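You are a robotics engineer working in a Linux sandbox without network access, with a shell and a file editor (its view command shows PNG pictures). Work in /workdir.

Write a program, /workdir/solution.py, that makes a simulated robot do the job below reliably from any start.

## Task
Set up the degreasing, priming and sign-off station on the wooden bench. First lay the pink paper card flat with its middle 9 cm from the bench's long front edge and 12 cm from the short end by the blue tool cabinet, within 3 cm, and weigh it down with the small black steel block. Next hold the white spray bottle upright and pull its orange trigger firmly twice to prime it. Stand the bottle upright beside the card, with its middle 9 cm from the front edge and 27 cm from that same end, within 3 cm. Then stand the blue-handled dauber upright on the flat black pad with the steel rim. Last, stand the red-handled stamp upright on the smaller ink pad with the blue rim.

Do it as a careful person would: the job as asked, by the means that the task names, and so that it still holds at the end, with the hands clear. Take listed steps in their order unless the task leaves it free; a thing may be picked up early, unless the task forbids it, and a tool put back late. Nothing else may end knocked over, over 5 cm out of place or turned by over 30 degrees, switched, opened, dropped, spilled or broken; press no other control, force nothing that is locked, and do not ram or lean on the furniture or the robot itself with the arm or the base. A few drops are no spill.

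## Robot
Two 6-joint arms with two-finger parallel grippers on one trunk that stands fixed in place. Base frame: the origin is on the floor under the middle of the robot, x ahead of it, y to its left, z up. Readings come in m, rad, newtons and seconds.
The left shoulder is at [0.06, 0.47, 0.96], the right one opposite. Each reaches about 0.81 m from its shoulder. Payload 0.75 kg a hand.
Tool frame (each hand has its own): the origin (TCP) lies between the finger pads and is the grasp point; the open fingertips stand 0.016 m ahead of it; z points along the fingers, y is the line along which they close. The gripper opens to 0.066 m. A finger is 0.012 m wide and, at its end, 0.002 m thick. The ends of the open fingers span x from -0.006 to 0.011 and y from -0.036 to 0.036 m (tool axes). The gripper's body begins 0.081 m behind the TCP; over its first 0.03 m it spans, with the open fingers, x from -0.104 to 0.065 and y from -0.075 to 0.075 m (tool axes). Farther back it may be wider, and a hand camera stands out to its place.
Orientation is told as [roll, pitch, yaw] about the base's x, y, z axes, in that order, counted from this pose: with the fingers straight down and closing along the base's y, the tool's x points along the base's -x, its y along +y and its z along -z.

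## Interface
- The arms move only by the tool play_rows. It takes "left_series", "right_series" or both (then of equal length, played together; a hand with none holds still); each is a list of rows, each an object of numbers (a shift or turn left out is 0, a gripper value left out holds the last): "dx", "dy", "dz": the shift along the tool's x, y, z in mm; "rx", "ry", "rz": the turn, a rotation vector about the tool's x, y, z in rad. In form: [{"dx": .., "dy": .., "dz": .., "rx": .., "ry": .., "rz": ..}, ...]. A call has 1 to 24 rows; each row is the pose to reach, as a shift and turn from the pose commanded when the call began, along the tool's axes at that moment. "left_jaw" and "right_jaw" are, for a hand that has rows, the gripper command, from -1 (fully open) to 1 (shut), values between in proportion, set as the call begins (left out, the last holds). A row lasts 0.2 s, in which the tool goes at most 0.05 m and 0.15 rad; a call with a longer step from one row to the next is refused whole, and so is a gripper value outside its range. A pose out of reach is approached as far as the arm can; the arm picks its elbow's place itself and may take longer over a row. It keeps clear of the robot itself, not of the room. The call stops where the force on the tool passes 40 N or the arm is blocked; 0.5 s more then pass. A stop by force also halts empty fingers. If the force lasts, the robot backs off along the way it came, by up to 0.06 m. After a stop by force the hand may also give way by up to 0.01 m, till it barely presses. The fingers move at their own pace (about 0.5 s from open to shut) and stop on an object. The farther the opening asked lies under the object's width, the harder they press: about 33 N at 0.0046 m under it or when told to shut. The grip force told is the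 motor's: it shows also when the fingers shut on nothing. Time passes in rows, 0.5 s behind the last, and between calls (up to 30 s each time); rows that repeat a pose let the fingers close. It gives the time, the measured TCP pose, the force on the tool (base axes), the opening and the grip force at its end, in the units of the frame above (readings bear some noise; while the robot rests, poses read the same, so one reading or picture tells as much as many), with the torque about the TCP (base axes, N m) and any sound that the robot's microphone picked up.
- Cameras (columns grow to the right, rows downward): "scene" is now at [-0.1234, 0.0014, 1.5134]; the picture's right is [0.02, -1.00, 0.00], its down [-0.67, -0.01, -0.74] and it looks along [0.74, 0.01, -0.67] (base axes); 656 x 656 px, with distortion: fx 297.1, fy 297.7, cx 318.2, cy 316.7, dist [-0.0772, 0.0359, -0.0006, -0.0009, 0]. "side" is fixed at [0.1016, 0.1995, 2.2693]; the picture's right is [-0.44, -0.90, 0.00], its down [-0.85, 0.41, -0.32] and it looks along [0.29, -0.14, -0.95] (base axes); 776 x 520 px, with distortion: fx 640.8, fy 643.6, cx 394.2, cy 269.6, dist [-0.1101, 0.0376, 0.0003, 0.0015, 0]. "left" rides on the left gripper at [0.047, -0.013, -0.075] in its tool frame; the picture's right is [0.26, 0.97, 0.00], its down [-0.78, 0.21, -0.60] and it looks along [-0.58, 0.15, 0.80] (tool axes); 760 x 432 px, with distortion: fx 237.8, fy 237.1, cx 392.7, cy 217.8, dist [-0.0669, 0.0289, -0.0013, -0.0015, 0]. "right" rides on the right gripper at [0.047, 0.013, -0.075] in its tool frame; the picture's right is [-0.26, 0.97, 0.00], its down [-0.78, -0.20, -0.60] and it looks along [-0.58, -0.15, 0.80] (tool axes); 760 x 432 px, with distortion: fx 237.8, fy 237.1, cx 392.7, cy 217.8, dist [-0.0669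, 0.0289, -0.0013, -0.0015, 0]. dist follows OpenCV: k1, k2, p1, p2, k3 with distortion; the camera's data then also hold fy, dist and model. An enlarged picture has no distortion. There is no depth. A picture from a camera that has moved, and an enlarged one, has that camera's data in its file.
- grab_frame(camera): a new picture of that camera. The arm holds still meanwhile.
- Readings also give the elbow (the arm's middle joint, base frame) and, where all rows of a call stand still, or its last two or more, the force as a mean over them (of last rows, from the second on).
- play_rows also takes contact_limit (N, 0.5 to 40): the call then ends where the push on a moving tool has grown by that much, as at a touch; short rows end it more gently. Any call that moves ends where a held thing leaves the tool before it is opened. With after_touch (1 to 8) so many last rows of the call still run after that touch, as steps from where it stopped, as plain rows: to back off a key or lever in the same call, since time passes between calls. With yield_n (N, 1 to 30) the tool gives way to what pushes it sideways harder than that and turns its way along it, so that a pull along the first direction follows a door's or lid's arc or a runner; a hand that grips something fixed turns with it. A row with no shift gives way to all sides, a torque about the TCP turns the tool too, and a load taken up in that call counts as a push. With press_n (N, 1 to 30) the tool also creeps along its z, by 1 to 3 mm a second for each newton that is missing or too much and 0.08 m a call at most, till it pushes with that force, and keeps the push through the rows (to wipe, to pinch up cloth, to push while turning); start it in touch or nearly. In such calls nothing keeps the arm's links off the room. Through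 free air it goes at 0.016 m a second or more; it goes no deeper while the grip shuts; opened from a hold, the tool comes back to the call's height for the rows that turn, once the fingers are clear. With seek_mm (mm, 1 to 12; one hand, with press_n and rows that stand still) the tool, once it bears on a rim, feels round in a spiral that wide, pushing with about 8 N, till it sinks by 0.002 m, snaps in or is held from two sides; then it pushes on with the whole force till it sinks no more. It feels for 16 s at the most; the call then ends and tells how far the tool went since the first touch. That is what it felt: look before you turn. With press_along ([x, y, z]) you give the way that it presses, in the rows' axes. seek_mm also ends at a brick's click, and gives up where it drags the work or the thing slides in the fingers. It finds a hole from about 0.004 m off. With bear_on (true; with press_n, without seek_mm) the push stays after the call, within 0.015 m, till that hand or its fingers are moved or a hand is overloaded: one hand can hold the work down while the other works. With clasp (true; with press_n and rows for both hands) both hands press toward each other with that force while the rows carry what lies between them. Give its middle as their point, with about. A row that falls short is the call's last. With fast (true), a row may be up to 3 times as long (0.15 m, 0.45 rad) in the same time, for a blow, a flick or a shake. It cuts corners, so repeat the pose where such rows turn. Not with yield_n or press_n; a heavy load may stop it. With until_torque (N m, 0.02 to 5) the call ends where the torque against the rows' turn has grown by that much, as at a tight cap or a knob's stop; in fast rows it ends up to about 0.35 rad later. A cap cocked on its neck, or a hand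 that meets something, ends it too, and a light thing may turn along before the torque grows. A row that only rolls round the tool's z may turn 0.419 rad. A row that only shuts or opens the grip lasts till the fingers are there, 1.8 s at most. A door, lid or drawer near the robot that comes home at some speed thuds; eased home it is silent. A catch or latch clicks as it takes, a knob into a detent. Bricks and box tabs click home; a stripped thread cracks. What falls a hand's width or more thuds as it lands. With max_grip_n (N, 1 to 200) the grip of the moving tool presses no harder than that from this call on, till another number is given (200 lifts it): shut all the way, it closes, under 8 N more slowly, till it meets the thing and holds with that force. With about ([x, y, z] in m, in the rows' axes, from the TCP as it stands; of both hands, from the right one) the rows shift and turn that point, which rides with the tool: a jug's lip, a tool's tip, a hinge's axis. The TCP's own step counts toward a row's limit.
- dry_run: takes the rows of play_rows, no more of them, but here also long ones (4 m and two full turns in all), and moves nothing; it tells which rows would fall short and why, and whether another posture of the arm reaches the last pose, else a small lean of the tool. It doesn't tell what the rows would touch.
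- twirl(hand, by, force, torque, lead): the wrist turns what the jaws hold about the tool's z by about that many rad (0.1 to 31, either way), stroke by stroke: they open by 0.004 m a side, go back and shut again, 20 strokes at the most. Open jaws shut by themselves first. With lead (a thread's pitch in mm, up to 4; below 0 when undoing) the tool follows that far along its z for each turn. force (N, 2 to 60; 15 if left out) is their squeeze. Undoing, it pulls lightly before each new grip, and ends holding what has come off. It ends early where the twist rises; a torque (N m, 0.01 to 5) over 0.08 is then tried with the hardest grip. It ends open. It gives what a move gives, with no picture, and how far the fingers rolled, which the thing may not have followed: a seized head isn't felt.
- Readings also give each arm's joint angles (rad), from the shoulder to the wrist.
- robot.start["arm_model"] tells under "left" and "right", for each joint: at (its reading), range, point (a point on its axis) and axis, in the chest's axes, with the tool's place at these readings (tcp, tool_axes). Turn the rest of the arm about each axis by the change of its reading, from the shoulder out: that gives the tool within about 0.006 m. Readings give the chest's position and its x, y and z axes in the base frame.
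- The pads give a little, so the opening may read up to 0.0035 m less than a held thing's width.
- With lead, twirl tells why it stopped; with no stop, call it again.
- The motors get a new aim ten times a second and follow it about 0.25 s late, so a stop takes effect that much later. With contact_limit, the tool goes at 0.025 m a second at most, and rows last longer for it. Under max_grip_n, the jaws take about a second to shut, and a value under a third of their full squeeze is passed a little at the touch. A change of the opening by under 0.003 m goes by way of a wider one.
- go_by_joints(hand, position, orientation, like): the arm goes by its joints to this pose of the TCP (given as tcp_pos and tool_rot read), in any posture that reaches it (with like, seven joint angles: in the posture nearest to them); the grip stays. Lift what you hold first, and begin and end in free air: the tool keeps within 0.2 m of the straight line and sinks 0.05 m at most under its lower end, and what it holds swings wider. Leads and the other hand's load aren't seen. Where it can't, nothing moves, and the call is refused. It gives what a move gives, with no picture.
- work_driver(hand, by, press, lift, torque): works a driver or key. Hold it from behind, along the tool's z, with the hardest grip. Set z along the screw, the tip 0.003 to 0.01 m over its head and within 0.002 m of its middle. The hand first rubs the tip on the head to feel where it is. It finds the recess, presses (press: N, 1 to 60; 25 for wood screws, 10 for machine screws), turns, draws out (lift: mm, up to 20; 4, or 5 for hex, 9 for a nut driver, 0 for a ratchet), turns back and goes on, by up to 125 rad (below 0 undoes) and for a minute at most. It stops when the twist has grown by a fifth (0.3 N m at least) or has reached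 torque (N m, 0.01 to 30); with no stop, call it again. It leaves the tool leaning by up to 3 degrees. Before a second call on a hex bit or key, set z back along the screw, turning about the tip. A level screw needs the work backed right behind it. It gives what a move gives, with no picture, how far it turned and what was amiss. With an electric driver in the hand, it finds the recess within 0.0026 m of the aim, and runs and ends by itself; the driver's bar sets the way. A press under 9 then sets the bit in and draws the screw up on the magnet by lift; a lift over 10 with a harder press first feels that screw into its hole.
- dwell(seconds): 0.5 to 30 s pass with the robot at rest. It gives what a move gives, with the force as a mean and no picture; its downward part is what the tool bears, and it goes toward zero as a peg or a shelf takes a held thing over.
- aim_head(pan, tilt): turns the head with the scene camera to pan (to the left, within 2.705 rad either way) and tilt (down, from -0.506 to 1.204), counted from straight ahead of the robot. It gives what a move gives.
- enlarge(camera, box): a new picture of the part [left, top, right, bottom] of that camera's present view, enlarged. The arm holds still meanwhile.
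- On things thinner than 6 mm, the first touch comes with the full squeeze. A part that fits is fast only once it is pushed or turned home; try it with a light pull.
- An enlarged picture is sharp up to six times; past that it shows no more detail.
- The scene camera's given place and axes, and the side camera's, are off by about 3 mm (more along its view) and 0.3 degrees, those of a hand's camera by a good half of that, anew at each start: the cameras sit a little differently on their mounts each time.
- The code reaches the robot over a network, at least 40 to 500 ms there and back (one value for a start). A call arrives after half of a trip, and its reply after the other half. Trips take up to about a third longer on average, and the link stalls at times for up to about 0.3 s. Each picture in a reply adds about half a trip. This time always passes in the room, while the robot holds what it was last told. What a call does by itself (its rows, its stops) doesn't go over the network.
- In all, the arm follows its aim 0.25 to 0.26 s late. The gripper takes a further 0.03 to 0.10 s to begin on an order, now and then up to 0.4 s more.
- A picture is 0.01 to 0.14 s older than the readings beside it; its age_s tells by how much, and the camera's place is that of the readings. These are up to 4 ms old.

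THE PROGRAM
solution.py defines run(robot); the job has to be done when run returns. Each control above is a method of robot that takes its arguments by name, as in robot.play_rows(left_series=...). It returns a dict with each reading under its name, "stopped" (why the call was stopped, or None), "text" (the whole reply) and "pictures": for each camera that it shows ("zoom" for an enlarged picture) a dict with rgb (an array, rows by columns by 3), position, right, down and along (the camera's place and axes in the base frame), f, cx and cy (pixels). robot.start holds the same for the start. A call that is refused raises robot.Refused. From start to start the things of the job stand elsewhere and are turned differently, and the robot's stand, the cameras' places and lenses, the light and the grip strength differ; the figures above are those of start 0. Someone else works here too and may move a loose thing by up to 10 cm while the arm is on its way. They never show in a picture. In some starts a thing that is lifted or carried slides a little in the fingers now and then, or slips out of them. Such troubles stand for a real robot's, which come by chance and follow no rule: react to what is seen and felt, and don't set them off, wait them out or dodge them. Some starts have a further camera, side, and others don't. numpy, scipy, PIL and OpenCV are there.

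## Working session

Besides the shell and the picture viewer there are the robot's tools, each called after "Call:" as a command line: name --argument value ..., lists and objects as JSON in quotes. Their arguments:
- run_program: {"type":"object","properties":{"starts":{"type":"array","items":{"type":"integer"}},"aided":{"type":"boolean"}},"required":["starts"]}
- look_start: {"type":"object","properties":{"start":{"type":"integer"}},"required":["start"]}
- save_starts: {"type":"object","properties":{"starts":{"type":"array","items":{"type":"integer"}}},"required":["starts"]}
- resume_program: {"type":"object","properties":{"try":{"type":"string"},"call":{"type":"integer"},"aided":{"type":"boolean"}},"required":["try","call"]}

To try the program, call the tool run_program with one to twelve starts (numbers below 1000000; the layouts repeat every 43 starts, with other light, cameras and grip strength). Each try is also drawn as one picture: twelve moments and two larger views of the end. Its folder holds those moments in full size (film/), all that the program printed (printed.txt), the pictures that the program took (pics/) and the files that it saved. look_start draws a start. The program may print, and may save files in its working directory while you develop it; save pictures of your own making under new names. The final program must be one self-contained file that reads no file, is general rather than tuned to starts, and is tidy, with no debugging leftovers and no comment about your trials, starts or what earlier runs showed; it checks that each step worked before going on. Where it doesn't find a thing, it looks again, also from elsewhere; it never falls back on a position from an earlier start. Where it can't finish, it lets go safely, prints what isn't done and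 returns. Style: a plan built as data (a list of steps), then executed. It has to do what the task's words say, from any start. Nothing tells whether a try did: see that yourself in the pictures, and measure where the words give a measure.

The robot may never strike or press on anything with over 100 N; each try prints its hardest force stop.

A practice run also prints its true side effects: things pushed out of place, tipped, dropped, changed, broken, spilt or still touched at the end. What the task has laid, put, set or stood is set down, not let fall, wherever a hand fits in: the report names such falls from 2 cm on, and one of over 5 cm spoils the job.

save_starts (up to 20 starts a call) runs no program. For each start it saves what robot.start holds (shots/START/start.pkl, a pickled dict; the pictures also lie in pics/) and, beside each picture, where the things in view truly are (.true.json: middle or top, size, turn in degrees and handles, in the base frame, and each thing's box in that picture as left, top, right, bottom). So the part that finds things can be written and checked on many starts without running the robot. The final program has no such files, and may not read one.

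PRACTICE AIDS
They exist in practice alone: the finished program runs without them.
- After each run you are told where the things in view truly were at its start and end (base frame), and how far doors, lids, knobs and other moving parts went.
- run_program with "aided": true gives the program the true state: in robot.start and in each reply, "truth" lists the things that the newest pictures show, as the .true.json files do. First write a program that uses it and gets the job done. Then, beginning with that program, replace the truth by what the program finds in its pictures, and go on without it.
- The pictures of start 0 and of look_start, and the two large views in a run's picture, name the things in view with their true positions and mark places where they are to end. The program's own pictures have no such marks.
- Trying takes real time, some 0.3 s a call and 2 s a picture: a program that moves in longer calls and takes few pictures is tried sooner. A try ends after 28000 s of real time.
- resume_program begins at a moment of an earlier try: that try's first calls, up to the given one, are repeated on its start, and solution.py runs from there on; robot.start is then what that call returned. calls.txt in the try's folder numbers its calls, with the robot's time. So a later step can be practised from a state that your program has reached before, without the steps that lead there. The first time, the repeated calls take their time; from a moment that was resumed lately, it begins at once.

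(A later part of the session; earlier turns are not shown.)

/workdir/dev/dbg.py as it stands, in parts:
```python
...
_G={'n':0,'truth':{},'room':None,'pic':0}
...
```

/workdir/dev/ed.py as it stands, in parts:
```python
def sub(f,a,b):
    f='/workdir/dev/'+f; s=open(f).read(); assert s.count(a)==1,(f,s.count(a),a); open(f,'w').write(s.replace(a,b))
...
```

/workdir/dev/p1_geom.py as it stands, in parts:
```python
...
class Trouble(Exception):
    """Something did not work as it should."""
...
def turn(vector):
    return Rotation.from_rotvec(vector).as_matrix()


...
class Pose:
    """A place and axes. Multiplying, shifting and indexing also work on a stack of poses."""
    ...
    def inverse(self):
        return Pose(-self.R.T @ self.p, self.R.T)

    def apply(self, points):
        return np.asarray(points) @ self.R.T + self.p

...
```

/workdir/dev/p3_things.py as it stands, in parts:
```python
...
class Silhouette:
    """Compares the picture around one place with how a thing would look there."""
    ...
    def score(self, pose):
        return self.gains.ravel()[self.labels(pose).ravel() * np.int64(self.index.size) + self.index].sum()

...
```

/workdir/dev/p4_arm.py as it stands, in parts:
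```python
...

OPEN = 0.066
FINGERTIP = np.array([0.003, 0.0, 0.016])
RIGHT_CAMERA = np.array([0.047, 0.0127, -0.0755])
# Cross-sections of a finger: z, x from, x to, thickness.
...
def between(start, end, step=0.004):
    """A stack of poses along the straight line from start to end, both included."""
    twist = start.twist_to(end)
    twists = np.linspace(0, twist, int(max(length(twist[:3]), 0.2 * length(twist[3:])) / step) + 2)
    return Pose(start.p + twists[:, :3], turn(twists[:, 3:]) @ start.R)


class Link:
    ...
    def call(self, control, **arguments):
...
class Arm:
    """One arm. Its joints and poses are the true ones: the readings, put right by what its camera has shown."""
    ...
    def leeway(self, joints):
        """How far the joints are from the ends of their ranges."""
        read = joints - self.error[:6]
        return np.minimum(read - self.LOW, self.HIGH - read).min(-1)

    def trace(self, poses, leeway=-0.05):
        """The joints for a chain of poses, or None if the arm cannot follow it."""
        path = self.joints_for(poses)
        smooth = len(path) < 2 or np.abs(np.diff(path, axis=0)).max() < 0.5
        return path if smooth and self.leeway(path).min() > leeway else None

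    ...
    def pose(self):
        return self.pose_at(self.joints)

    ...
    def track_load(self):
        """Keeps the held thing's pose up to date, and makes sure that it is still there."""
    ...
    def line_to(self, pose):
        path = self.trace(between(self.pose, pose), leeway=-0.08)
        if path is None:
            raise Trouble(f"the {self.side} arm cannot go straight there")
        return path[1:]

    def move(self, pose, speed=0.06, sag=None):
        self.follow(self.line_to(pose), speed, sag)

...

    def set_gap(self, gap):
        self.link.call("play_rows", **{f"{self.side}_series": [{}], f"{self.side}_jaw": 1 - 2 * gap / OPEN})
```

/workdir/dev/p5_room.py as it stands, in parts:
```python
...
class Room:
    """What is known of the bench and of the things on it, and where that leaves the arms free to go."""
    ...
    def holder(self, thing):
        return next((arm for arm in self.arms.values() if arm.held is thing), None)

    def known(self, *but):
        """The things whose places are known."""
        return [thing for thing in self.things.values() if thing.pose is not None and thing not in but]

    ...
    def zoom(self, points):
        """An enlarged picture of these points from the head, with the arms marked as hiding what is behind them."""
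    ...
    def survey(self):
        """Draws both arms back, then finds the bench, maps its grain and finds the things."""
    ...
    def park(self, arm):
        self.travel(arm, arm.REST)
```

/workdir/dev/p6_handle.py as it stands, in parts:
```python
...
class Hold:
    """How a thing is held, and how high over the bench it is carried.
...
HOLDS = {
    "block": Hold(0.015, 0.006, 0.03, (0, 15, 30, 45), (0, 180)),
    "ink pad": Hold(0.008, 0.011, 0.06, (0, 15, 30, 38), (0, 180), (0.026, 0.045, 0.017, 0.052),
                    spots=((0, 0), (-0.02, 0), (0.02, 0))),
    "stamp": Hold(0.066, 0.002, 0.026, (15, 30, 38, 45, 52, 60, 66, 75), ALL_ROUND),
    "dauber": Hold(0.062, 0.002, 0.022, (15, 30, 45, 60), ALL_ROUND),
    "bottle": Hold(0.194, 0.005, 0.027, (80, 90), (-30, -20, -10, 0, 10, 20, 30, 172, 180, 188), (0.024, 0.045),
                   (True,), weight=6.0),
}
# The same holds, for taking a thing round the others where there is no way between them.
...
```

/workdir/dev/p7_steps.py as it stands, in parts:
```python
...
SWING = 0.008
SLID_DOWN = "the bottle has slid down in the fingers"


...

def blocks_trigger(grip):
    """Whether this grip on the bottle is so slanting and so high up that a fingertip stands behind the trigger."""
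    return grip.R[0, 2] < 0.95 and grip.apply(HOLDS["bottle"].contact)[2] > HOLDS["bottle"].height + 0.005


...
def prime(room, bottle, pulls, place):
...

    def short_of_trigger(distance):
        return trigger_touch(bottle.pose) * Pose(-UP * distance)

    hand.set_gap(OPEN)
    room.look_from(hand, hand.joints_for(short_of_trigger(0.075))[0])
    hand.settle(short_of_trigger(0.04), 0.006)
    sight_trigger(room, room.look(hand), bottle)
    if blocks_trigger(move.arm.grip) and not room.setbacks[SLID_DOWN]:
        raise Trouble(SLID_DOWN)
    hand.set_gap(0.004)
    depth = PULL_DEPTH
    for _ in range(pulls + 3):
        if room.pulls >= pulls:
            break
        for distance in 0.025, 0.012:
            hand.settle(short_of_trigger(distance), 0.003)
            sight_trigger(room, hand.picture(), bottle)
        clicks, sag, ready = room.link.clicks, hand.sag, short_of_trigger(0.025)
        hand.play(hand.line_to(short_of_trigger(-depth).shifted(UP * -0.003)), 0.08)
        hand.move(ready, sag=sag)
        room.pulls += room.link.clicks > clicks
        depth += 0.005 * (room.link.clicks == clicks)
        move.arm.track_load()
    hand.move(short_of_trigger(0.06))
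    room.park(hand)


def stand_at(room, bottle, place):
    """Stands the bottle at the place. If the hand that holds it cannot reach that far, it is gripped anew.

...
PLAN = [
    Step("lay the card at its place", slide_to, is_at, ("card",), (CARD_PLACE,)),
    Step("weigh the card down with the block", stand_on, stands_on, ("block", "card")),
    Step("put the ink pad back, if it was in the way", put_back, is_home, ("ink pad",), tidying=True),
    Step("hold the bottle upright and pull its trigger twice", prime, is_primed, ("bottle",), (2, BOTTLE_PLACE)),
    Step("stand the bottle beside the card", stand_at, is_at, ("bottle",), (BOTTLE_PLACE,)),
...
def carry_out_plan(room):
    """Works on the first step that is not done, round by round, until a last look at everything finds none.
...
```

```bash
cd /workdir; cat dev/ed.py; python3 - <<'E'
exec(open('dev/ed.py').read())
sub('dev/p4_arm.py','''        path = self.trace(between(self.pose, pose), leeway=-0.08)
''','''        path = self.trace(between(self.pose, pose), leeway=min(self.leeway(self.joints), 0.0) - 0.08)
''')
sub('dev/p4_arm.py','''    def set_gap(self, gap):
        self.link.call("play_rows", **{f"{self.side}_series": [{}], f"{self.side}_jaw": 1 - 2 * gap / OPEN})
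''','''    def set_gap(self, gap, **limits):
        self.link.call("play_rows", **{f"{self.side}_series": [{}], f"{self.side}_jaw": 1 - 2 * gap / OPEN}, **limits)

    def ease_grip(self, force):
        """Grips with only this force for a moment, and then as hard as before."""
        for limit in force, NO_GRIP_LIMIT:
            self.set_gap(0.0, max_grip_n=limit)
        self.track_load()
''')
sub('dev/p4_arm.py','''OPEN = 0.066
''','''OPEN = 0.066
NO_GRIP_LIMIT = 200
''')
sub('dev/p6_handle.py','''    "bottle": Hold(0.194, 0.005, 0.027, (80, 90), (-30, -20, -10, 0, 10, 20, 30, 172, 180, 188), (0.024, 0.045),
                   (True,), weight=6.0),
''','''    "bottle": Hold(0.2, 0.005, 0.028, (80, 90), (-20, -10, 0, 10, 20, 172, 180, 188), (0.024, 0.045), (True,),
                   weight=6.0),
''')
sub('dev/p7_steps.py','''SLID_DOWN = "the bottle has slid down in the fingers"
''','''UPRIGHT_ENOUGH = np.radians(8)
''')
sub('dev/p7_steps.py','''def blocks_trigger(grip):
    """Whether this grip on the bottle is so slanting and so high up that a fingertip stands behind the trigger."""
    return grip.R[0, 2] < 0.95 and grip.apply(HOLDS["bottle"].contact)[2] > HOLDS["bottle"].height + 0.005
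''','''def swing_of(room, bottle):
    """By how much the held bottle has swung about the line between the fingers, as the head sees it."""
    pivot = room.holder(bottle).pose * Pose(HOLDS["bottle"].contact)
    angles = np.radians(np.arange(-30, 31, 2))
    poses = [pivot * Pose(np.zeros(3), turn([0, angle, 0])) * pivot.inverse() * bottle.pose for angle in angles]
    view = room.zoom(np.vstack([pose.apply(bottle.points) for pose in poses]))
    silhouette = Silhouette(view, bottle, bottle.pose, room.bench, room.known(bottle), slack=0.08)
    scores = np.array([silhouette.score(pose) for pose in poses])
    return np.abs(angles[scores == scores.max()]).min()


def let_hang(room, bottle):
    """Eases the grip on a bottle that has swung in the fingers, until it hangs upright again."""
    for force in 12, 8, 5:
        if swing_of(room, bottle) <= UPRIGHT_ENOUGH:
            return
        room.holder(bottle).ease_grip(force)
''')
sub('dev/p7_steps.py','''    if blocks_trigger(move.arm.grip) and not room.setbacks[SLID_DOWN]:
        raise Trouble(SLID_DOWN)
''','')
sub('dev/p7_steps.py','''        move.arm.track_load()
    hand.move(short_of_trigger(0.06))
    room.park(hand)
''','''        move.arm.track_load()
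        let_hang(room, bottle)
    hand.move(short_of_trigger(0.06))
    room.park(hand)
    if room.pulls < pulls:
        raise Trouble("the trigger does not click")
''')
E
cat > dev/x13.py <<'E'

import os
HEIGHTS = (0.194, 0.2, 0.2)
def _tilt(link):
    T = {t['name']: t for t in link.call("grab_frame", camera="scene")['truth']}
    return T.get('spray bottle', {}).get('tilt'), T.get('spray bottle trigger', {}).get('now')
_p2 = Arm.play
def _peak(self, path, speed=0.2, sag=None):
    r = _p2(self, path, speed, sag)
    if speed == 0.08:
        _G['row'].append('in %s/%s' % _tilt(self.link))
    return r
Arm.play = _peak
_sw = swing_of
_zoom = Room.zoom
def _z(self, pts):
    _G['view'] = _zoom(self, pts); return _G['view']
Room.zoom = _z
def swing_of(room, bottle):
    a = _sw(room, bottle); arm = room.holder(bottle); v = _G['view']; t = _tilt(room.link)[0]
    pickle.dump(dict(view=v.__dict__|{'pose':(v.pose.p,v.pose.R)},side=arm.side,tool=(arm.pose.p,arm.pose.R),grip=None,bench=(room.bench.p,room.bench.R),things={n:(t.pose.p,t.pose.R) for n,t in room.things.items() if t.pose},tilt=t,got=a),open(f"swing{_G['n']:03d}.pkl",'wb'))
    _G['row'].append('saw %.0f true %s g%.1f' % (np.degrees(a), t, 1000 * arm.gap))
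    return a
_ease = Arm.ease_grip
def _e(self, f):
    _ease(self, f); _G['row'].append('EASE %d' % f)
Arm.ease_grip = _e
_pick = pick_up
def pick_up(room, thing, move):
    _pick(room, thing, move)
    if thing.tall: _G['row'].append('slant %.0f g%.1f F%.0f' % (np.degrees(np.arccos(move.arm.grip.R[0, 2])), 1000 * move.arm.gap, room.link.readings['left_grasp_force']))
PLAN[:] = PLAN[3:5]
def run(robot):
    room = Room(robot); room.survey()
    import io, contextlib
    for height in HEIGHTS:
        HOLDS['bottle'].height = height; room.pulls = 0; _G['row'] = [height]
        with contextlib.redirect_stdout(io.StringIO()):
            try: carry_out_plan(room)
            except Trouble as e: _G['row'].append(str(e))
        print(*_G['row'], {k[:60]:v for k,v in room.setbacks.items()} or '', sep=' | '); room.setbacks.clear()
E
bash dev/build.sh dev/dbg.py dev/x13.py
```

```text
def sub(f,a,b):
    f='/workdir/dev/'+f; s=open(f).read(); assert s.count(a)==1,(f,s.count(a),a); open(f,'w').write(s.replace(a,b))
def between_marks(f,start,end,new):
    f='/workdir/dev/'+f; s=open(f).read(); assert s.count(start)==1,(f,start); i=s.index(start); j=s.index(end,i+len(start)) if end else len(s)
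    open(f,'w').write(s[:i]+new+s[j:])Traceback (most recent call last):
  File "<stdin>", line 2, in <module>
  File "<string>", line 2, in sub
FileNotFoundError: [Errno 2] No such file or directory: '/workdir/dev/dev/p4_arm.py'
```

Call:
run_program --starts '[246,154,135,124]' --aided true

```text
start 246: the program crashed; ended at 0 s after 0 calls; force stops 0; side effects: none; picture: runs/054_start246/film.png
truly, at the start (base frame, m): index card middle [0.43, -0.243, 0.901], turned -180.0 degrees; fitting bench top top [0.73, 0.75, 0.9], turned -90.0 degrees; setting block middle [0.419, -0.429, 0.912], turned -149.0 degrees; spray bottle middle [0.404, -0.086, 1.035], turned 90.0 degrees; spray bottle trigger middle [0.404, -0.122, 1.125], turned to -0.0 degrees (shut 0.0, open 20.0); primer dauber middle [0.442, 0.313, 0.942], turned -180.0 degrees; primer pad middle [0.492, 0.078, 0.909], turned -43.0 degrees; rubber stamp middle [0.527, -0.38, 0.939], turned 61.0 degrees; ink pad middle [0.616, -0.198, 0.907], turned 54.0 degrees; plastic cup middle [0.5, 0.46, 0.95], turned -180.0 degrees; kitchen scale tare button middle [0.464, 0.625, 0.919], slid to -0.0 (shut 0.0, open 0.002); adhesive nozzle middle [0.64, 0.405, 0.93], turned -180.0 degrees; kitchen scale middle [0.55, 0.68, 0.909], turned -90.0 degrees; adhesive nozzle middle [0.67, 0.485, 0.93], turned -180.0 degrees; sponge middle [0.7, 0.3, 0.916]; adhesive nozzle middle [0.745, 0.43, 0.93], turned -180.0 degrees
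truly, at the end (base frame, m): index card middle [0.43, -0.243, 0.901], turned -180.0 degrees; fitting bench top top [0.73, 0.75, 0.9], turned -90.0 degrees; setting block middle [0.419, -0.429, 0.912], turned -149.0 degrees; spray bottle middle [0.404, -0.086, 1.035], turned 90.0 degrees; spray bottle trigger middle [0.404, -0.122, 1.125], turned to -0.0 degrees (shut 0.0, open 20.0); primer dauber middle [0.442, 0.313, 0.942], turned -180.0 degrees; primer pad middle [0.492, 0.078, 0.909], turned -43.0 degrees; rubber stamp middle [0.527, -0.38, 0.939], turned 61.0 degrees; ink pad middle [0.616, -0.198, 0.907], turned 54.0 degrees; plastic cup middle [0.5, 0.46, 0.95], turned -180.0 degrees; kitchen scale tare button middle [0.464, 0.625, 0.919], slid to -0.0 (shut 0.0, open 0.002); adhesive nozzle middle [0.64, 0.405, 0.93], turned -180.0 degrees; kitchen scale middle [0.55, 0.68, 0.909], turned -90.0 degrees; adhesive nozzle middle [0.67, 0.485, 0.93], turned -180.0 degrees; sponge middle [0.7, 0.3, 0.916]; adhesive nozzle middle [0.745, 0.43, 0.93], turned -180.0 degrees
truly, parts that move: spray bottle trigger turns from 0 (shut) to 20 (open) degrees: -0 at the start, -0 to -0 on the way, -0 at the end; kitchen scale tare button slides from 0 (shut) to 2 (open) mm: -0 at the start, -0 to -0 on the way, -0 at the end
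Traceback (most recent call last):
  File "solution.py", line 2103, in <module>
    _sw = swing_of
          ^^^^^^^^
NameError: name 'swing_of' is not defined

start 154: the program crashed; ended at 0 s after 0 calls; force stops 0; side effects: none; picture: runs/054_start154/film.png
truly, at the start (base frame, m): index card middle [0.446, -0.249, 0.901], turned 180.0 degrees; fitting bench top top [0.73, 0.75, 0.9], turned -90.0 degrees; setting block middle [0.479, -0.429, 0.912], turned -118.0 degrees; spray bottle middle [0.456, -0.095, 1.035], turned 90.0 degrees; spray bottle trigger middle [0.456, -0.131, 1.125], turned to -0.0 degrees (shut 0.0, open 20.0); primer dauber middle [0.413, 0.211, 0.942], turned 145.0 degrees; primer pad middle [0.419, 0.024, 0.909], turned 90.0 degrees; rubber stamp middle [0.547, -0.323, 0.939], turned 84.0 degrees; ink pad middle [0.638, -0.192, 0.907], turned 6.0 degrees; plastic cup middle [0.5, 0.46, 0.95], turned 180.0 degrees; kitchen scale tare button middle [0.464, 0.625, 0.919], slid to -0.0 (shut 0.0, open 0.002); adhesive nozzle middle [0.64, 0.405, 0.93], turned 180.0 degrees; kitchen scale middle [0.55, 0.68, 0.909], turned -90.0 degrees; adhesive nozzle middle [0.67, 0.485, 0.93], turned 180.0 degrees; sponge middle [0.7, 0.3, 0.916]; adhesive nozzle middle [0.745, 0.43, 0.93], turned 180.0 degrees
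truly, at the end (base frame, m): index card middle [0.446, -0.249, 0.901], turned 180.0 degrees; fitting bench top top [0.73, 0.75, 0.9], turned -90.0 degrees; setting block middle [0.479, -0.429, 0.912], turned -118.0 degrees; spray bottle middle [0.456, -0.095, 1.035], turned 90.0 degrees; spray bottle trigger middle [0.456, -0.131, 1.125], turned to -0.0 degrees (shut 0.0, open 20.0); primer dauber middle [0.413, 0.211, 0.942], turned 145.0 degrees; primer pad middle [0.419, 0.024, 0.909], turned 90.0 degrees; rubber stamp middle [0.547, -0.323, 0.939], turned 84.0 degrees; ink pad middle [0.638, -0.192, 0.907], turned 6.0 degrees; plastic cup middle [0.5, 0.46, 0.95], turned 180.0 degrees; kitchen scale tare button middle [0.464, 0.625, 0.919], slid to -0.0 (shut 0.0, open 0.002); adhesive nozzle middle [0.64, 0.405, 0.93], turned 180.0 degrees; kitchen scale middle [0.55, 0.68, 0.909], turned -90.0 degrees; adhesive nozzle middle [0.67, 0.485, 0.93], turned 180.0 degrees; sponge middle [0.7, 0.3, 0.916]; adhesive nozzle middle [0.745, 0.43, 0.93], turned 180.0 degrees
truly, parts that move: spray bottle trigger turns from 0 (shut) to 20 (open) degrees: -0 at the start, -0 to -0 on the way, -0 at the end; kitchen scale tare button slides from 0 (shut) to 2 (open) mm: -0 at the start, -0 to -0 on the way, -0 at the end
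Traceback (most recent call last):
  File "solution.py", line 2103, in <module>
    _sw = swing_of
          ^^^^^^^^
NameError: name 'swing_of' is not defined

start 135: the program crashed; ended at 0 s after 0 calls; force stops 0; side effects: none; picture: runs/054_start135/film.png
truly, at the start (base frame, m): index card middle [0.456, -0.005, 0.901], turned 180.0 degrees; fitting bench top top [0.73, 0.9, 0.9], turned -90.0 degrees; setting block middle [0.495, -0.278, 0.912], turned 165.0 degrees; spray bottle middle [0.498, 0.101, 1.035], turned 90.0 degrees; spray bottle trigger middle [0.498, 0.065, 1.125], turned to -0.0 degrees (shut 0.0, open 20.0); primer dauber middle [0.493, 0.5, 0.942], turned -115.0 degrees; primer pad middle [0.474, 0.284, 0.909], turned 160.0 degrees; rubber stamp middle [0.614, -0.228, 0.939], turned -39.0 degrees; ink pad middle [0.478, -0.165, 0.907], turned -140.0 degrees; warming oven door middle [0.711, -0.084, 1.215], turned to 0.0 degrees (shut 0.0, open 110.0)
truly, at the end (base frame, m): index card middle [0.456, -0.005, 0.901], turned 180.0 degrees; fitting bench top top [0.73, 0.9, 0.9], turned -90.0 degrees; setting block middle [0.495, -0.278, 0.912], turned 165.0 degrees; spray bottle middle [0.498, 0.101, 1.035], turned 90.0 degrees; spray bottle trigger middle [0.498, 0.065, 1.125], turned to -0.0 degrees (shut 0.0, open 20.0); primer dauber middle [0.493, 0.5, 0.942], turned -115.0 degrees; primer pad middle [0.474, 0.284, 0.909], turned 160.0 degrees; rubber stamp middle [0.614, -0.228, 0.939], turned -39.0 degrees; ink pad middle [0.478, -0.165, 0.907], turned -140.0 degrees; warming oven door middle [0.711, -0.084, 1.215], turned to 0.0 degrees (shut 0.0, open 110.0)
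truly, parts that move: spray bottle trigger turns from 0 (shut) to 20 (open) degrees: -0 at the start, -0 to -0 on the way, -0 at the end; warming oven door turns from 0 (shut) to 110 (open) degrees: 0 at the start, 0 to 0 on the way, 0 at the end
Traceback (most recent call last):
  File "solution.py", line 2103, in <module>
    _sw = swing_of
          ^^^^^^^^
NameError: name 'swing_of' is not defined

start 124: the program crashed; ended at 0 s after 0 calls; force stops 0; side effects: none; picture: runs/054_start124/film.png
truly, at the start (base frame, m): index card middle [0.509, -0.088, 0.901], turned 180.0 degrees; fitting bench top top [0.78, 0.85, 0.9], turned -90.0 degrees; setting block middle [0.48, -0.32, 0.912], turned 180.0 degrees; spray bottle middle [0.505, 0.026, 1.035], turned 90.0 degrees; spray bottle trigger middle [0.505, -0.01, 1.125], turned to -0.0 degrees (shut 0.0, open 20.0); primer dauber middle [0.487, 0.31, 0.942], turned -64.0 degrees; primer pad middle [0.513, 0.168, 0.909], turned 114.0 degrees; rubber stamp middle [0.566, -0.299, 0.939], turned -94.0 degrees; ink pad middle [0.542, -0.2, 0.907], turned 17.0 degrees
truly, at the end (base frame, m): index card middle [0.509, -0.088, 0.901], turned 180.0 degrees; fitting bench top top [0.78, 0.85, 0.9], turned -90.0 degrees; setting block middle [0.48, -0.32, 0.912], turned 180.0 degrees; spray bottle middle [0.505, 0.026, 1.035], turned 90.0 degrees; spray bottle trigger middle [0.505, -0.01, 1.125], turned to -0.0 degrees (shut 0.0, open 20.0); primer dauber middle [0.487, 0.31, 0.942], turned -64.0 degrees; primer pad middle [0.513, 0.168, 0.909], turned 114.0 degrees; rubber stamp middle [0.566, -0.299, 0.939], turned -94.0 degrees; ink pad middle [0.542, -0.2, 0.907],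 turned 17.0 degrees
truly, parts that move: spray bottle trigger turns from 0 (shut) to 20 (open) degrees: -0 at the start, -0 to -0 on the way, -0 at the end
Traceback (most recent call last):
  File "solution.py", line 2103, in <module>
    _sw = swing_of
          ^^^^^^^^
NameError: name 'swing_of' is not defined
```

```bash
cd /workdir; python3 - <<'E'
exec(open('dev/ed.py').read())
sub('p4_arm.py','''        path = self.trace(between(self.pose, pose), leeway=-0.08)
''','''        path = self.trace(between(self.pose, pose), leeway=min(self.leeway(self.joints), 0.0) - 0.08)
''')
sub('p4_arm.py','''    def set_gap(self, gap):
        self.link.call("play_rows", **{f"{self.side}_series": [{}], f"{self.side}_jaw": 1 - 2 * gap / OPEN})
''','''    def set_gap(self, gap, **limits):
        self.link.call("play_rows", **{f"{self.side}_series": [{}], f"{self.side}_jaw": 1 - 2 * gap / OPEN}, **limits)

    def ease_grip(self, force):
        """Grips with only this force for a moment, and then as hard as before."""
        for limit in force, NO_GRIP_LIMIT:
            self.set_gap(0.0, max_grip_n=limit)
        self.track_load()
''')
sub('p4_arm.py','''OPEN = 0.066
''','''OPEN = 0.066
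NO_GRIP_LIMIT = 200
''')
sub('p6_handle.py','''    "bottle": Hold(0.194, 0.005, 0.027, (80, 90), (-30, -20, -10, 0, 10, 20, 30, 172, 180, 188), (0.024, 0.045),
                   (True,), weight=6.0),
''','''    "bottle": Hold(0.2, 0.005, 0.028, (80, 90), (-20, -10, 0, 10, 20, 172, 180, 188), (0.024, 0.045), (True,),
                   weight=6.0),
''')
sub('p7_steps.py','''SLID_DOWN = "the bottle has slid down in the fingers"
''','''UPRIGHT_ENOUGH = np.radians(8)
''')
sub('p7_steps.py','''def blocks_trigger(grip):
    """Whether this grip on the bottle is so slanting and so high up that a fingertip stands behind the trigger."""
    return grip.R[0, 2] < 0.95 and grip.apply(HOLDS["bottle"].contact)[2] > HOLDS["bottle"].height + 0.005
''','''def swing_of(room, bottle):
    """By how much the held bottle has swung about the line between the fingers, as the head sees it."""
    pivot = room.holder(bottle).pose * Pose(HOLDS["bottle"].contact)
    angles = np.radians(np.arange(-30, 31, 2))
    poses = [pivot * Pose(np.zeros(3), turn([0, angle, 0])) * pivot.inverse() * bottle.pose for angle in angles]
    view = room.zoom(np.vstack([pose.apply(bottle.points) for pose in poses]))
    silhouette = Silhouette(view, bottle, bottle.pose, room.bench, room.known(bottle), slack=0.08)
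    scores = np.array([silhouette.score(pose) for pose in poses])
    return np.abs(angles[scores == scores.max()]).min()


def let_hang(room, bottle):
    """Eases the grip on a bottle that has swung in the fingers, until it hangs upright again."""
    for force in 12, 8, 5:
        if swing_of(room, bottle) <= UPRIGHT_ENOUGH:
            return
        room.holder(bottle).ease_grip(force)
''')
sub('p7_steps.py','''    if blocks_trigger(move.arm.grip) and not room.setbacks[SLID_DOWN]:
        raise Trouble(SLID_DOWN)
''','')
sub('p7_steps.py','''        move.arm.track_load()
    hand.move(short_of_trigger(0.06))
    room.park(hand)
''','''        move.arm.track_load()
        let_hang(room, bottle)
    hand.move(short_of_trigger(0.06))
    room.park(hand)
    if room.pulls < pulls:
        raise Trouble("the trigger does not click")
''')
E
bash dev/build.sh dev/dbg.py dev/x13.py && (mkdir -p /tmp/ld && cd /tmp/ld && python3 -c "import runpy; print(runpy.run_path('/workdir/solution.py')['swing_of'])")
```

```text
<function swing_of at 0x7f9f8b5dc360>
```

Call:
run_program --starts '[246,154,135,124]' --aided true

```text
start 246: the program ran to its end; ended at 206 s after 185 calls; force stops 0; side effects: none; picture: runs/055_start246/film.png
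truly, at the start (base frame, m): index card middle [0.43, -0.243, 0.901], turned -180.0 degrees; fitting bench top top [0.73, 0.75, 0.9], turned -90.0 degrees; setting block middle [0.419, -0.429, 0.912], turned -149.0 degrees; spray bottle middle [0.404, -0.086, 1.035], turned 90.0 degrees; spray bottle trigger middle [0.404, -0.122, 1.125], turned to -0.0 degrees (shut 0.0, open 20.0); primer dauber middle [0.442, 0.313, 0.942], turned -180.0 degrees; primer pad middle [0.492, 0.078, 0.909], turned -43.0 degrees; rubber stamp middle [0.527, -0.38, 0.939], turned 61.0 degrees; ink pad middle [0.616, -0.198, 0.907], turned 54.0 degrees; plastic cup middle [0.5, 0.46, 0.95], turned -180.0 degrees; kitchen scale tare button middle [0.464, 0.625, 0.919], slid to -0.0 (shut 0.0, open 0.002); adhesive nozzle middle [0.64, 0.405, 0.93], turned -180.0 degrees; kitchen scale middle [0.55, 0.68, 0.909], turned -90.0 degrees; adhesive nozzle middle [0.67, 0.485, 0.93], turned -180.0 degrees; sponge middle [0.7, 0.3, 0.916]; adhesive nozzle middle [0.745, 0.43, 0.93], turned -180.0 degrees
truly, at the end (base frame, m): index card middle [0.43, -0.243, 0.902], turned 180.0 degrees; fitting bench top top [0.73, 0.75, 0.9], turned -90.0 degrees; setting block middle [0.419, -0.429, 0.912], turned -149.0 degrees; spray bottle middle [0.48, -0.187, 1.036], turned 83.0 degrees; spray bottle trigger middle [0.476, -0.22, 1.128], turned to -0.0 degrees (shut 0.0, open 20.0); primer dauber middle [0.442, 0.313, 0.942], turned -180.0 degrees; primer pad middle [0.492, 0.078, 0.909], turned -43.0 degrees; rubber stamp middle [0.527, -0.38, 0.939], turned 61.0 degrees; ink pad middle [0.616, -0.198, 0.907], turned 54.0 degrees; kitchen scale tare button middle [0.464, 0.625, 0.919], slid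 to -0.0 (shut 0.0, open 0.002); plastic cup middle [0.5, 0.46, 0.95], turned -180.0 degrees; kitchen scale middle [0.55, 0.68, 0.909], turned -90.0 degrees
truly, parts that move: spray bottle trigger turns from 0 (shut) to 20 (open) degrees: -0 at the start, -0 to 20 on the way, -0 at the end; kitchen scale tare button slides from 0 (shut) to 2 (open) mm: -0 at the start, -0 to -0 on the way, -0 at the end; warming oven door turns from 0 (shut) to 110 (open) degrees: 0 at the start, 0 to 0 on the way, 0 at the end; right fitting bench drawer slides from 0 (shut) to 465 (open) mm: 0 at the start, 0 to 0 on the way, 0 at the end; warming oven heat dial turns from 0 (shut) to 270 (open) degrees: -0 at the start, -0 to -0 on the way, -0 at the end
0.194 | slant 10 g28.3 F32 | in 24/20.0 | saw 20 true 22 g26.8 | EASE 12 | saw 10 true 7 g24.4 | EASE 8 | saw 10 true 7 g24.5 | EASE 5 | in 7/8.9 | saw 10 true 7 g24.3 | EASE 12 | saw 10 true 7 g24.5 | EASE 8 | saw 10 true 7 g24.6 | EASE 5 | slant 0 g28.0 F32 | slant 172 g30.5 F0 | 
0.2 | slant 20 g27.8 F32 | in 10/20.0 | saw 6 true 6 g27.1 | in 8/20.0 | saw 8 true 8 g26.8 | 
0.2 | there were too many setbacks | {'no way was found to move the bottle': 4}

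start 154: the program ran to its end; ended at 244 s after 192 calls; force stops 0; side effects: card doesn't lie flat; picture: runs/055_start154/film.png
truly, at the start (base frame, m): index card middle [0.446, -0.249, 0.901], turned 180.0 degrees; fitting bench top top [0.73, 0.75, 0.9], turned -90.0 degrees; setting block middle [0.479, -0.429, 0.912], turned -118.0 degrees; spray bottle middle [0.456, -0.095, 1.035], turned 90.0 degrees; spray bottle trigger middle [0.456, -0.131, 1.125], turned to -0.0 degrees (shut 0.0, open 20.0); primer dauber middle [0.413, 0.211, 0.942], turned 145.0 degrees; primer pad middle [0.419, 0.024, 0.909], turned 90.0 degrees; rubber stamp middle [0.547, -0.323, 0.939], turned 84.0 degrees; ink pad middle [0.638, -0.192, 0.907], turned 6.0 degrees; plastic cup middle [0.5, 0.46, 0.95], turned 180.0 degrees; kitchen scale tare button middle [0.464, 0.625, 0.919], slid to -0.0 (shut 0.0, open 0.002); adhesive nozzle middle [0.64, 0.405, 0.93], turned 180.0 degrees; kitchen scale middle [0.55, 0.68, 0.909], turned -90.0 degrees; adhesive nozzle middle [0.67, 0.485, 0.93], turned 180.0 degrees; sponge middle [0.7, 0.3, 0.916]; adhesive nozzle middle [0.745, 0.43, 0.93], turned 180.0 degrees
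truly, at the end (base frame, m): index card middle [0.446, -0.25, 0.906], turned 179.0 degrees; fitting bench top top [0.73, 0.75, 0.9], turned -90.0 degrees; setting block middle [0.479, -0.429, 0.912], turned -118.0 degrees; spray bottle middle [0.464, -0.168, 1.035], turned 86.0 degrees; spray bottle trigger middle [0.462, -0.205, 1.125], turned to -0.0 degrees (shut 0.0, open 20.0); primer dauber middle [0.413, 0.211, 0.942], turned 145.0 degrees; primer pad middle [0.419, 0.024, 0.909], turned 90.0 degrees; rubber stamp middle [0.547, -0.323, 0.939], turned 84.0 degrees; ink pad middle [0.638, -0.192, 0.907], turned 6.0 degrees; plastic cup middle [0.5, 0.46, 0.95], turned 180.0 degrees; kitchen scale tare button middle [0.464, 0.625, 0.919], slid to -0.0 (shut 0.0, open 0.002); kitchen scale middle [0.55, 0.68, 0.909], turned -90.0 degrees; adhesive nozzle middle [0.64, 0.405, 0.93], turned 180.0 degrees
truly, parts that move: spray bottle trigger turns from 0 (shut) to 20 (open) degrees: -0 at the start, -0 to 20 on the way, -0 at the end; kitchen scale tare button slides from 0 (shut) to 2 (open) mm: -0 at the start, -0 to -0 on the way, -0 at the end; warming oven door turns from 0 (shut) to 110 (open) degrees: 0 at the start, 0 to 0 on the way, 0 at the end; right fitting bench drawer slides from 0 (shut) to 465 (open) mm: 0 at the start, 0 to 0 on the way, 0 at the end; warming oven heat dial turns from 0 (shut) to 270 (open) degrees: -0 at the start, -0 to -0 on the way, -0 at the end
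0.194 | slant 20 g28.6 F33 | in 21/20.0 | saw 0 true 1 g27.7 | in 18/20.0 | saw 4 true 5 g27.1 | slant 172 g29.2 F0 | 
0.2 | slant 11 g28.0 F33 | in 12/20.0 | saw 8 true 10 g26.9 | in 11/20.0 | saw 10 true 11 g26.9 | EASE 12 | saw 0 true 1 g26.6 | 
0.2 | slant 20 g27.5 F33 | in 1/20.0 | saw 0 true 1 g27.5 | in 1/20.0 | saw 2 true 1 g27.5 |

start 135: the program ran to its end; ended at 345 s after 217 calls; force stops 0; side effects: none; picture: runs/055_start135/film.png
truly, at the start (base frame, m): index card middle [0.456, -0.005, 0.901], turned 180.0 degrees; fitting bench top top [0.73, 0.9, 0.9], turned -90.0 degrees; setting block middle [0.495, -0.278, 0.912], turned 165.0 degrees; spray bottle middle [0.498, 0.101, 1.035], turned 90.0 degrees; spray bottle trigger middle [0.498, 0.065, 1.125], turned to -0.0 degrees (shut 0.0, open 20.0); primer dauber middle [0.493, 0.5, 0.942], turned -115.0 degrees; primer pad middle [0.474, 0.284, 0.909], turned 160.0 degrees; rubber stamp middle [0.614, -0.228, 0.939], turned -39.0 degrees; ink pad middle [0.478, -0.165, 0.907], turned -140.0 degrees; warming oven door middle [0.711, -0.084, 1.215], turned to 0.0 degrees (shut 0.0, open 110.0)
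truly, at the end (base frame, m): index card middle [0.457, -0.001, 0.901], turned -174.0 degrees; fitting bench top top [0.73, 0.9, 0.9], turned -90.0 degrees; setting block middle [0.495, -0.278, 0.912], turned 165.0 degrees; spray bottle middle [0.486, -0.025, 1.037], turned 74.0 degrees; spray bottle trigger middle [0.476, -0.061, 1.127], turned to -0.0 degrees (shut 0.0, open 20.0); primer dauber middle [0.493, 0.5, 0.942], turned -115.0 degrees; primer pad middle [0.474, 0.284, 0.909], turned 160.0 degrees; rubber stamp middle [0.614, -0.228, 0.939], turned -39.0 degrees; ink pad middle [0.478, -0.165, 0.907], turned -140.0 degrees; plastic cup middle [0.5, 0.61, 0.95], turned 180.0 degrees; kitchen scale tare button middle [0.464, 0.775, 0.919], slid to -0.0 (shut 0.0, open 0.002); adhesive nozzle middle [0.64, 0.555, 0.93], turned 180.0 degrees
truly, parts that move: spray bottle trigger turns from 0 (shut) to 20 (open) degrees: -0 at the start, -0 to 20 on the way, -0 at the end; warming oven door turns from 0 (shut) to 110 (open) degrees: 0 at the start, 0 to 0 on the way, 0 at the end; kitchen scale tare button slides from 0 (shut) to 2 (open) mm: -0 at the start, -0 to -0 on the way, -0 at the end; right fitting bench drawer slides from 0 (shut) to 465 (open) mm: 0 at the start, 0 to 0 on the way, 0 at the end; warming oven heat dial turns from 0 (shut) to 270 (open) degrees: -0 at the start, -0 to -0 on the way, -0 at the end
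0.194 | slant 1 g28.1 F33 | in 13/20.0 | saw 2 true 4 g26.1 | in 11/20.0 | saw 10 true 11 g26.0 | EASE 12 | saw 2 true 2 g26.0 | slant 0 g28.4 F33 | 
0.2 | slant 10 g28.3 F32 | in 11/20.0 | saw 6 true 5 g28.0 | in 7/20.0 | saw 6 true 7 g27.4 | 
0.2 | slant 20 g27.4 F33 | in 10/20.0 | saw 8 true 10 g27.1 | in 10/20.0 | saw 8 true 10 g27.1 | slant 20 g27.6 F33 |

start 124: the program ran to its end; ended at 204 s after 167 calls; force stops 0; side effects: none; picture: runs/055_start124/film.png
truly, at the start (base frame, m): index card middle [0.509, -0.088, 0.901], turned 180.0 degrees; fitting bench top top [0.78, 0.85, 0.9], turned -90.0 degrees; setting block middle [0.48, -0.32, 0.912], turned 180.0 degrees; spray bottle middle [0.505, 0.026, 1.035], turned 90.0 degrees; spray bottle trigger middle [0.505, -0.01, 1.125], turned to -0.0 degrees (shut 0.0, open 20.0); primer dauber middle [0.487, 0.31, 0.942], turned -64.0 degrees; primer pad middle [0.513, 0.168, 0.909], turned 114.0 degrees; rubber stamp middle [0.566, -0.299, 0.939], turned -94.0 degrees; ink pad middle [0.542, -0.2, 0.907], turned 17.0 degrees
truly, at the end (base frame, m): index card middle [0.509, -0.088, 0.901], turned 180.0 degrees; fitting bench top top [0.78, 0.85, 0.9], turned -90.0 degrees; setting block middle [0.48, -0.32, 0.912], turned 180.0 degrees; spray bottle middle [0.523, -0.081, 1.037], turned 93.0 degrees; spray bottle trigger middle [0.525, -0.117, 1.127], turned to -0.0 degrees (shut 0.0, open 20.0); primer dauber middle [0.487, 0.31, 0.942], turned -64.0 degrees; primer pad middle [0.513, 0.168, 0.909], turned 114.0 degrees; rubber stamp middle [0.566, -0.299, 0.939], turned -94.0 degrees; ink pad middle [0.542, -0.2, 0.907], turned 17.0 degrees; plastic cup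 middle [0.55, 0.56, 0.95], turned 180.0 degrees; kitchen scale tare button middle [0.514, 0.725, 0.919], slid to -0.0 (shut 0.0, open 0.002)
truly, parts that move: spray bottle trigger turns from 0 (shut) to 20 (open) degrees: -0 at the start, -0 to 20 on the way, -0 at the end; kitchen scale tare button slides from 0 (shut) to 2 (open) mm: -0 at the start, -0 to -0 on the way, -0 at the end; right fitting bench drawer slides from 0 (shut) to 465 (open) mm: 0 at the start, 0 to 0 on the way, 0 at the end; warming oven door turns from 0 (shut) to 110 (open) degrees: 0 at the start, 0 to 0 on the way, 0 at the end; warming oven heat dial turns from 0 (shut) to 270 (open) degrees: -0 at the start, -0 to -0 on the way, -0 at the end
0.194 | slant 20 g27.5 F23 | in 20/20.0 | saw 0 true 1 g26.6 | in 18/20.0 | saw 2 true 2 g26.6 | 
0.2 | slant 20 g26.5 F23 | in 16/20.0 | saw 0 true 0 g26.5 | in 16/20.0 | saw 0 true 1 g26.5 | 
0.2 | slant 21 g26.7 F23 | in 17/20.0 | saw 0 true 1 g26.6 | in 16/20.0 | saw 0 true 0 g26.7 |
```

```bash
cd /workdir; ls runs/055_start246/*.pkl | xargs -n1 basename | tr '\n' ' '; ls runs/055_start246/pics | head -60 | tr '\n' ' '; echo; sed -n 20,80p runs/055_start246/trace.txt | grep -v "look\|hand bottle" | sed -E 's/ dq \[.*lead/ L/' | cut -c1-170
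```

```text
look011.pkl look013.pkl look017.pkl look019.pkl look027.pkl look029.pkl look031.pkl look081.pkl look085.pkl look087.pkl look099.pkl look103.pkl look105.pkl look124.pkl look128.pkl look130.pkl look137.pkl look139.pkl swing041.pkl swing045.pkl swing049.pkl swing061.pkl swing065.pkl swing069.pkl swing149.pkl swing160.pkl 000_left.json 000_left.png 000_right.json 000_right.png 000_scene.json 000_scene.png 000_side.json 000_side.png 004_zoom.json 004_zoom.png 005_zoom.json 005_zoom.png 006_zoom.json 006_zoom.png 007_zoom.json 007_zoom.png 008_zoom.json 008_zoom.png 011_left.json 011_left.png 014_left.json 014_left.png 016_left.json 016_left.png 017_zoom.json 017_zoom.png 020_zoom.json 020_zoom.png 021_left.json 021_left.png 023_left.json 023_left.png 030_right.json 030_right.png 033_right.json 033_right.png 035_right.json 035_right.png 038_right.json 038_right.png 041_right.json 041_right.png 043_right.json 043_right.png 046_scene.json 046_scene.png 048_zoom.json 048_zoom.png 049_scene.json 049_scene.png 052_zoom.json 052_zoom.png 053_scene.json 053_scene.png 056_zoom.json 056_zoom.png 057_scene.json 057_scene.png 062_right.json 062_right.png 
[18]    at [401.3 -57.6 189.7] miss [-0.1  0.5 -1.3] [ 0.1  0.  -0.2] L [ -5.   5. -13.   8.  13.   9.]
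[20] play l 2  t 27.2 F [-11.0, 15.8, 1.0] gap 0.0561 0.0  
[20]    at [404.7 -78.4 190. ] miss [-0.5  0.4 -1. ] [ 0.1 -0.  -0. ] L [  1.   6. -17.   6.   4.  13.]
[21] play l 1 {'left_jaw': 1.0} t 28.1 F [-12.2, 15.5, -0.2] gap 0.0284 31.7  
[22] play l 6  t 30.0 F [-10.1, 14.8, -11.4] gap 0.0283 32.2  
[22]    at [410.7 -87.6 208.8] miss [-0.6 -2.  -5.6] [ 0.5  0.2 -0.5] L [ -0. -30. -21.  31.  12.  -6.]
[23] play l 3  t 31.2 F [-15.6, 22.5, -9.1] gap 0.0283 32.1  
[23]    at [ 430.6 -111.6  223.8] miss [-1.3  2.9  9.4] [-0.8 -0.5 -0.2] L [  3. -14. -27.  23.   3.   2.]
[24] play r 1 {'right_jaw': -1.0} t 31.9 F [-0.3, 0.1, 0.3] gap 0.0662 0.1  
[26] play r 16  t 36.2 F [-13.2, -2.3, -2.9] gap 0.0662 0.1  
[26]    at [ 482.7 -284.1  134.8] miss [-3.1 10.2 -6.7] [0.2 2.  1.6] L [ 10.   6. -10.  -3. -15.  10.]
[28] play r 5  t 39.4 F [-14.0, 0.7, -3.4] gap 0.0662 0.1  
[28]    at [ 440.  -251.9  246.8] miss [ 0.4  1.3 -0.6] [-0.4  0.5 -0.1] L [ 1.  7. -8.  1. -1. -1.]
[30] play r 4  t 41.5 F [9.5, -0.3, 4.8] gap 0.0662 0.0  
[30]    at [ 434.9 -215.4  243.5] miss [ 0.4  0.1 -1.3] [ 0.  -0.2  0.3] L [  7. -12.  10.   1. -13.  -2.]
[31]   trigger moved [-2.8 -0.1 -0.5] z 33.0 [(2, None, [0.932, 1.206]), (None, -0.0, None)]
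[32] play r 1 {'right_jaw': 0.88} t 43.2 F [9.9, 2.1, 3.0] gap 0.0029 0.1  
[33] play r 2  t 44.2 F [-14.7, -4.6, -3.2] gap 0.0029 0.0  
[33]    at [ 431.7 -201.6  244. ] miss [-1.9 -1.   1.2] [-0.2 -0.1  0.1] L [  7.   8. -13.  -7.  -9.   5.]
[34]   trigger moved [0.  0.  0.5] z 33.5 [(2, None, [0.932, 1.205]), (None, -0.0, None)]
[35] play r 2  t 45.3 F [-13.2, -6.1, -3.1] gap 0.0029 0.1  
[35]    at [ 433.3 -188.2  243. ] miss [ 0.4 -0.5  1. ] [-0.  -0.1  0.3] L [  9.   6.  -5.   6. -15.  -7.]
[36]   trigger moved [ 0.   0.  -0.5] z 33.0 [(2, None, [0.932, 1.205]), (None, -0.0, None)]
[37] play r 4  t 46.8 F [-10.0, -19.4, 1.7] gap 0.0029 0.1  {'heard': 'click'}
[37]    at [ 439.2 -145.   239.1] miss [  9.6 -11.9   6.3] [ 0.8 -0.5 -2.2] L [ 40.  16.  -8.  -8. -11.  -4.]
[39] play r 6  t 48.6 F [15.8, 5.4, 1.2] gap 0.0029 0.0  
[39]    at [ 432.8 -199.8  244. ] miss [-0.8  0.8  1.2] [-0.1 -0.1 -0.3] L [ -0. -24.   7.  -4.   2.  -1.]
[42] play l 1 {'left_jaw': 1.0, 'max_grip_n': 12} t 50.1 F [-7.3, 9.4, -7.2] gap 0.025 11.9  
[43] play l 1 {'left_jaw': 1.0, 'max_grip_n': 200} t 51.3 F [-1.9, 5.8, -5.7] gap 0.0244 31.0  
[46] play l 1 {'left_jaw': 1.0, 'max_grip_n': 8} t 52.3 F [0.1, 1.1, -5.1] gap 0.025 10.5  
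[47] play l 1 {'left_jaw': 1.0, 'max_grip_n': 200} t 53.6 F [-3.2, 6.4, -4.9] gap 0.0245 31.5  
[50] play l 1 {'left_jaw': 1.0, 'max_grip_n': 5} t 55.0 F [-7.2, 6.7, -7.3] gap 0.025 7.5  
[51] play l 1 {'left_jaw': 1.0, 'max_grip_n': 200} t 55.8 F [0.5, 1.6, -5.1] gap 0.0243 31.1  
[52] play r 2  t 56.8 F [-15.1, -0.7, -3.0] gap 0.0029 0.2  
[52]    at [ 436.7 -200.4  238.5] miss [ 2.5  0.8 -2.3] [0.5 0.2 0. ] L [  1.   2. -10.  -4.  -3.  -1.]
[53] play r 2  t 57.7 F [16.6, 3.2, 0.5] gap 0.0029 0.1  
[53]    at [ 432.5 -202.   242.8] miss [-1.7 -0.8  2. ] [-0.3 -0.5  0.1] L [  2. -26.   6.  -7. -12.   8.]
[54]   trigger moved [ -0.3  -0.  -15.5] z 15.7 [(7, None, [0.918, 1.201]), (None, -0.0, None)]
[55] play r 2  t 59.0 F [15.9, 1.4, -0.1] gap 0.0029 0.0  
[55]    at [ 430.1 -187.6  225.1] miss [0.5 0.8 1.1] [-0.2  0.2 -0.3] L [  5. -24.   8.   5.  -4. -11.]
[56]   trigger moved [-0.4 -0.  -0. ] z 15.7 [(7, None, [0.917, 1.2]), (None, -0.0, None)]
[57] play r 4  t 60.5 F [-13.8, -12.8, -5.1] gap 0.003 0.5  {'heard': 'click'}
[57]    at [ 435.  -139.6  207.4] miss [ 6.4 -5.8 -8.2] [-0.6  0.5 -0.9] L [ 22.   2. -14.   8.  -2.  -4.]
[59] play r 6  t 62.3 F [15.2, 5.4, 0.3] gap 0.0029 0.1  
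[59]    at [ 429.2 -201.7  224.2] miss [-1.  -0.3 -1.1] [ 0.2 -0.1  0. ] L [ -0. -22.   1.  -9.   2.   7.]
[62] play l 1 {'left_jaw': 1.0, 'max_grip_n': 12} t 63.3 F [-6.2, 6.9, -6.3] gap 0.0246 13.0  
[63] play l 1 {'left_jaw': 1.0, 'max_grip_n': 200} t 64.6 F [-0.9, 2.2, -6.3] gap 0.0245 31.5  
[66] play l 1 {'left_jaw': 1.0, 'max_grip_n': 8} t 66.1 F [-1.5, 2.4, -4.7] gap 0.0249 10.4  
[67] play l 1 {'left_jaw': 1.0, 'max_grip_n': 200} t 67.3 F [-1.2, 1.7, -6.4] gap 0.0246 31.0  
[70] play l 1 {'left_jaw': 1.0, 'max_grip_n': 5} t 68.8 F [-1.7, 0.5, -5.7] gap 0.0248 7.4  
[71] play l 1 {'left_jaw': 1.0, 'max_grip_n': 200} t 70.0 F [-0.6, 1.4, -4.8] gap 0.0244 31.0  
[72] play r 3  t 71.2 F [9.9, 3.4, -3.5] gap 0.0029 0.2  
[72]    at [ 431.4 -236.   225.7] miss [ 1.1  1.4 -2.4] [-0.   0.3  0.1] L [ -2. -24.  -4.  -9.   1.   7.]
[73] play r 18  t 75.4 F [8.0, -1.3, 8.6] gap 0.0029 0.1  
[73]    at [ 275.3 -539.5  245.6] miss [-0.8 -1.3  1.5] [ 0.5 -0.7 -0.2] L [ 22.  -8.  -1. -27.   4.  13.]
[73] DONE True {'bottle': [44.0, 328.0]}
```

```bash
cd /workdir/runs/055_start246/pics; ls | tail -n +60 | head -40 | tr '\n' ' '; python3 - <<'E'
import cv2,numpy as np
fs=['048_zoom','052_zoom','056_zoom']
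ims=[]
for f in fs:
    im=cv2.imread(f+'.png'); h,w=im.shape[:2]; print(im.shape); ims.append(cv2.resize(im,(520,520)))
cv2.imwrite('/workdir/m.png',np.hstack(ims))
E
```

```text
062_right.png 065_right.json 065_right.png 067_scene.json 067_scene.png 069_zoom.json 069_zoom.png 070_scene.json 070_scene.png 073_zoom.json 073_zoom.png 074_scene.json 074_scene.png 077_zoom.json 077_zoom.png 078_scene.json 078_scene.png 089_zoom.json 089_zoom.png 093_left.json 093_left.png 094_zoom.json 094_zoom.png 097_zoom.json 097_zoom.png 098_left.json 098_left.png 100_left.json 100_left.png 110_zoom.json 110_zoom.png 115_right.json 115_right.png 116_zoom.json 116_zoom.png 119_zoom.json 119_zoom.png 120_right.json 120_right.png 122_right.json (656, 656, 3)
(656, 656, 3)
(656, 656, 3)
```

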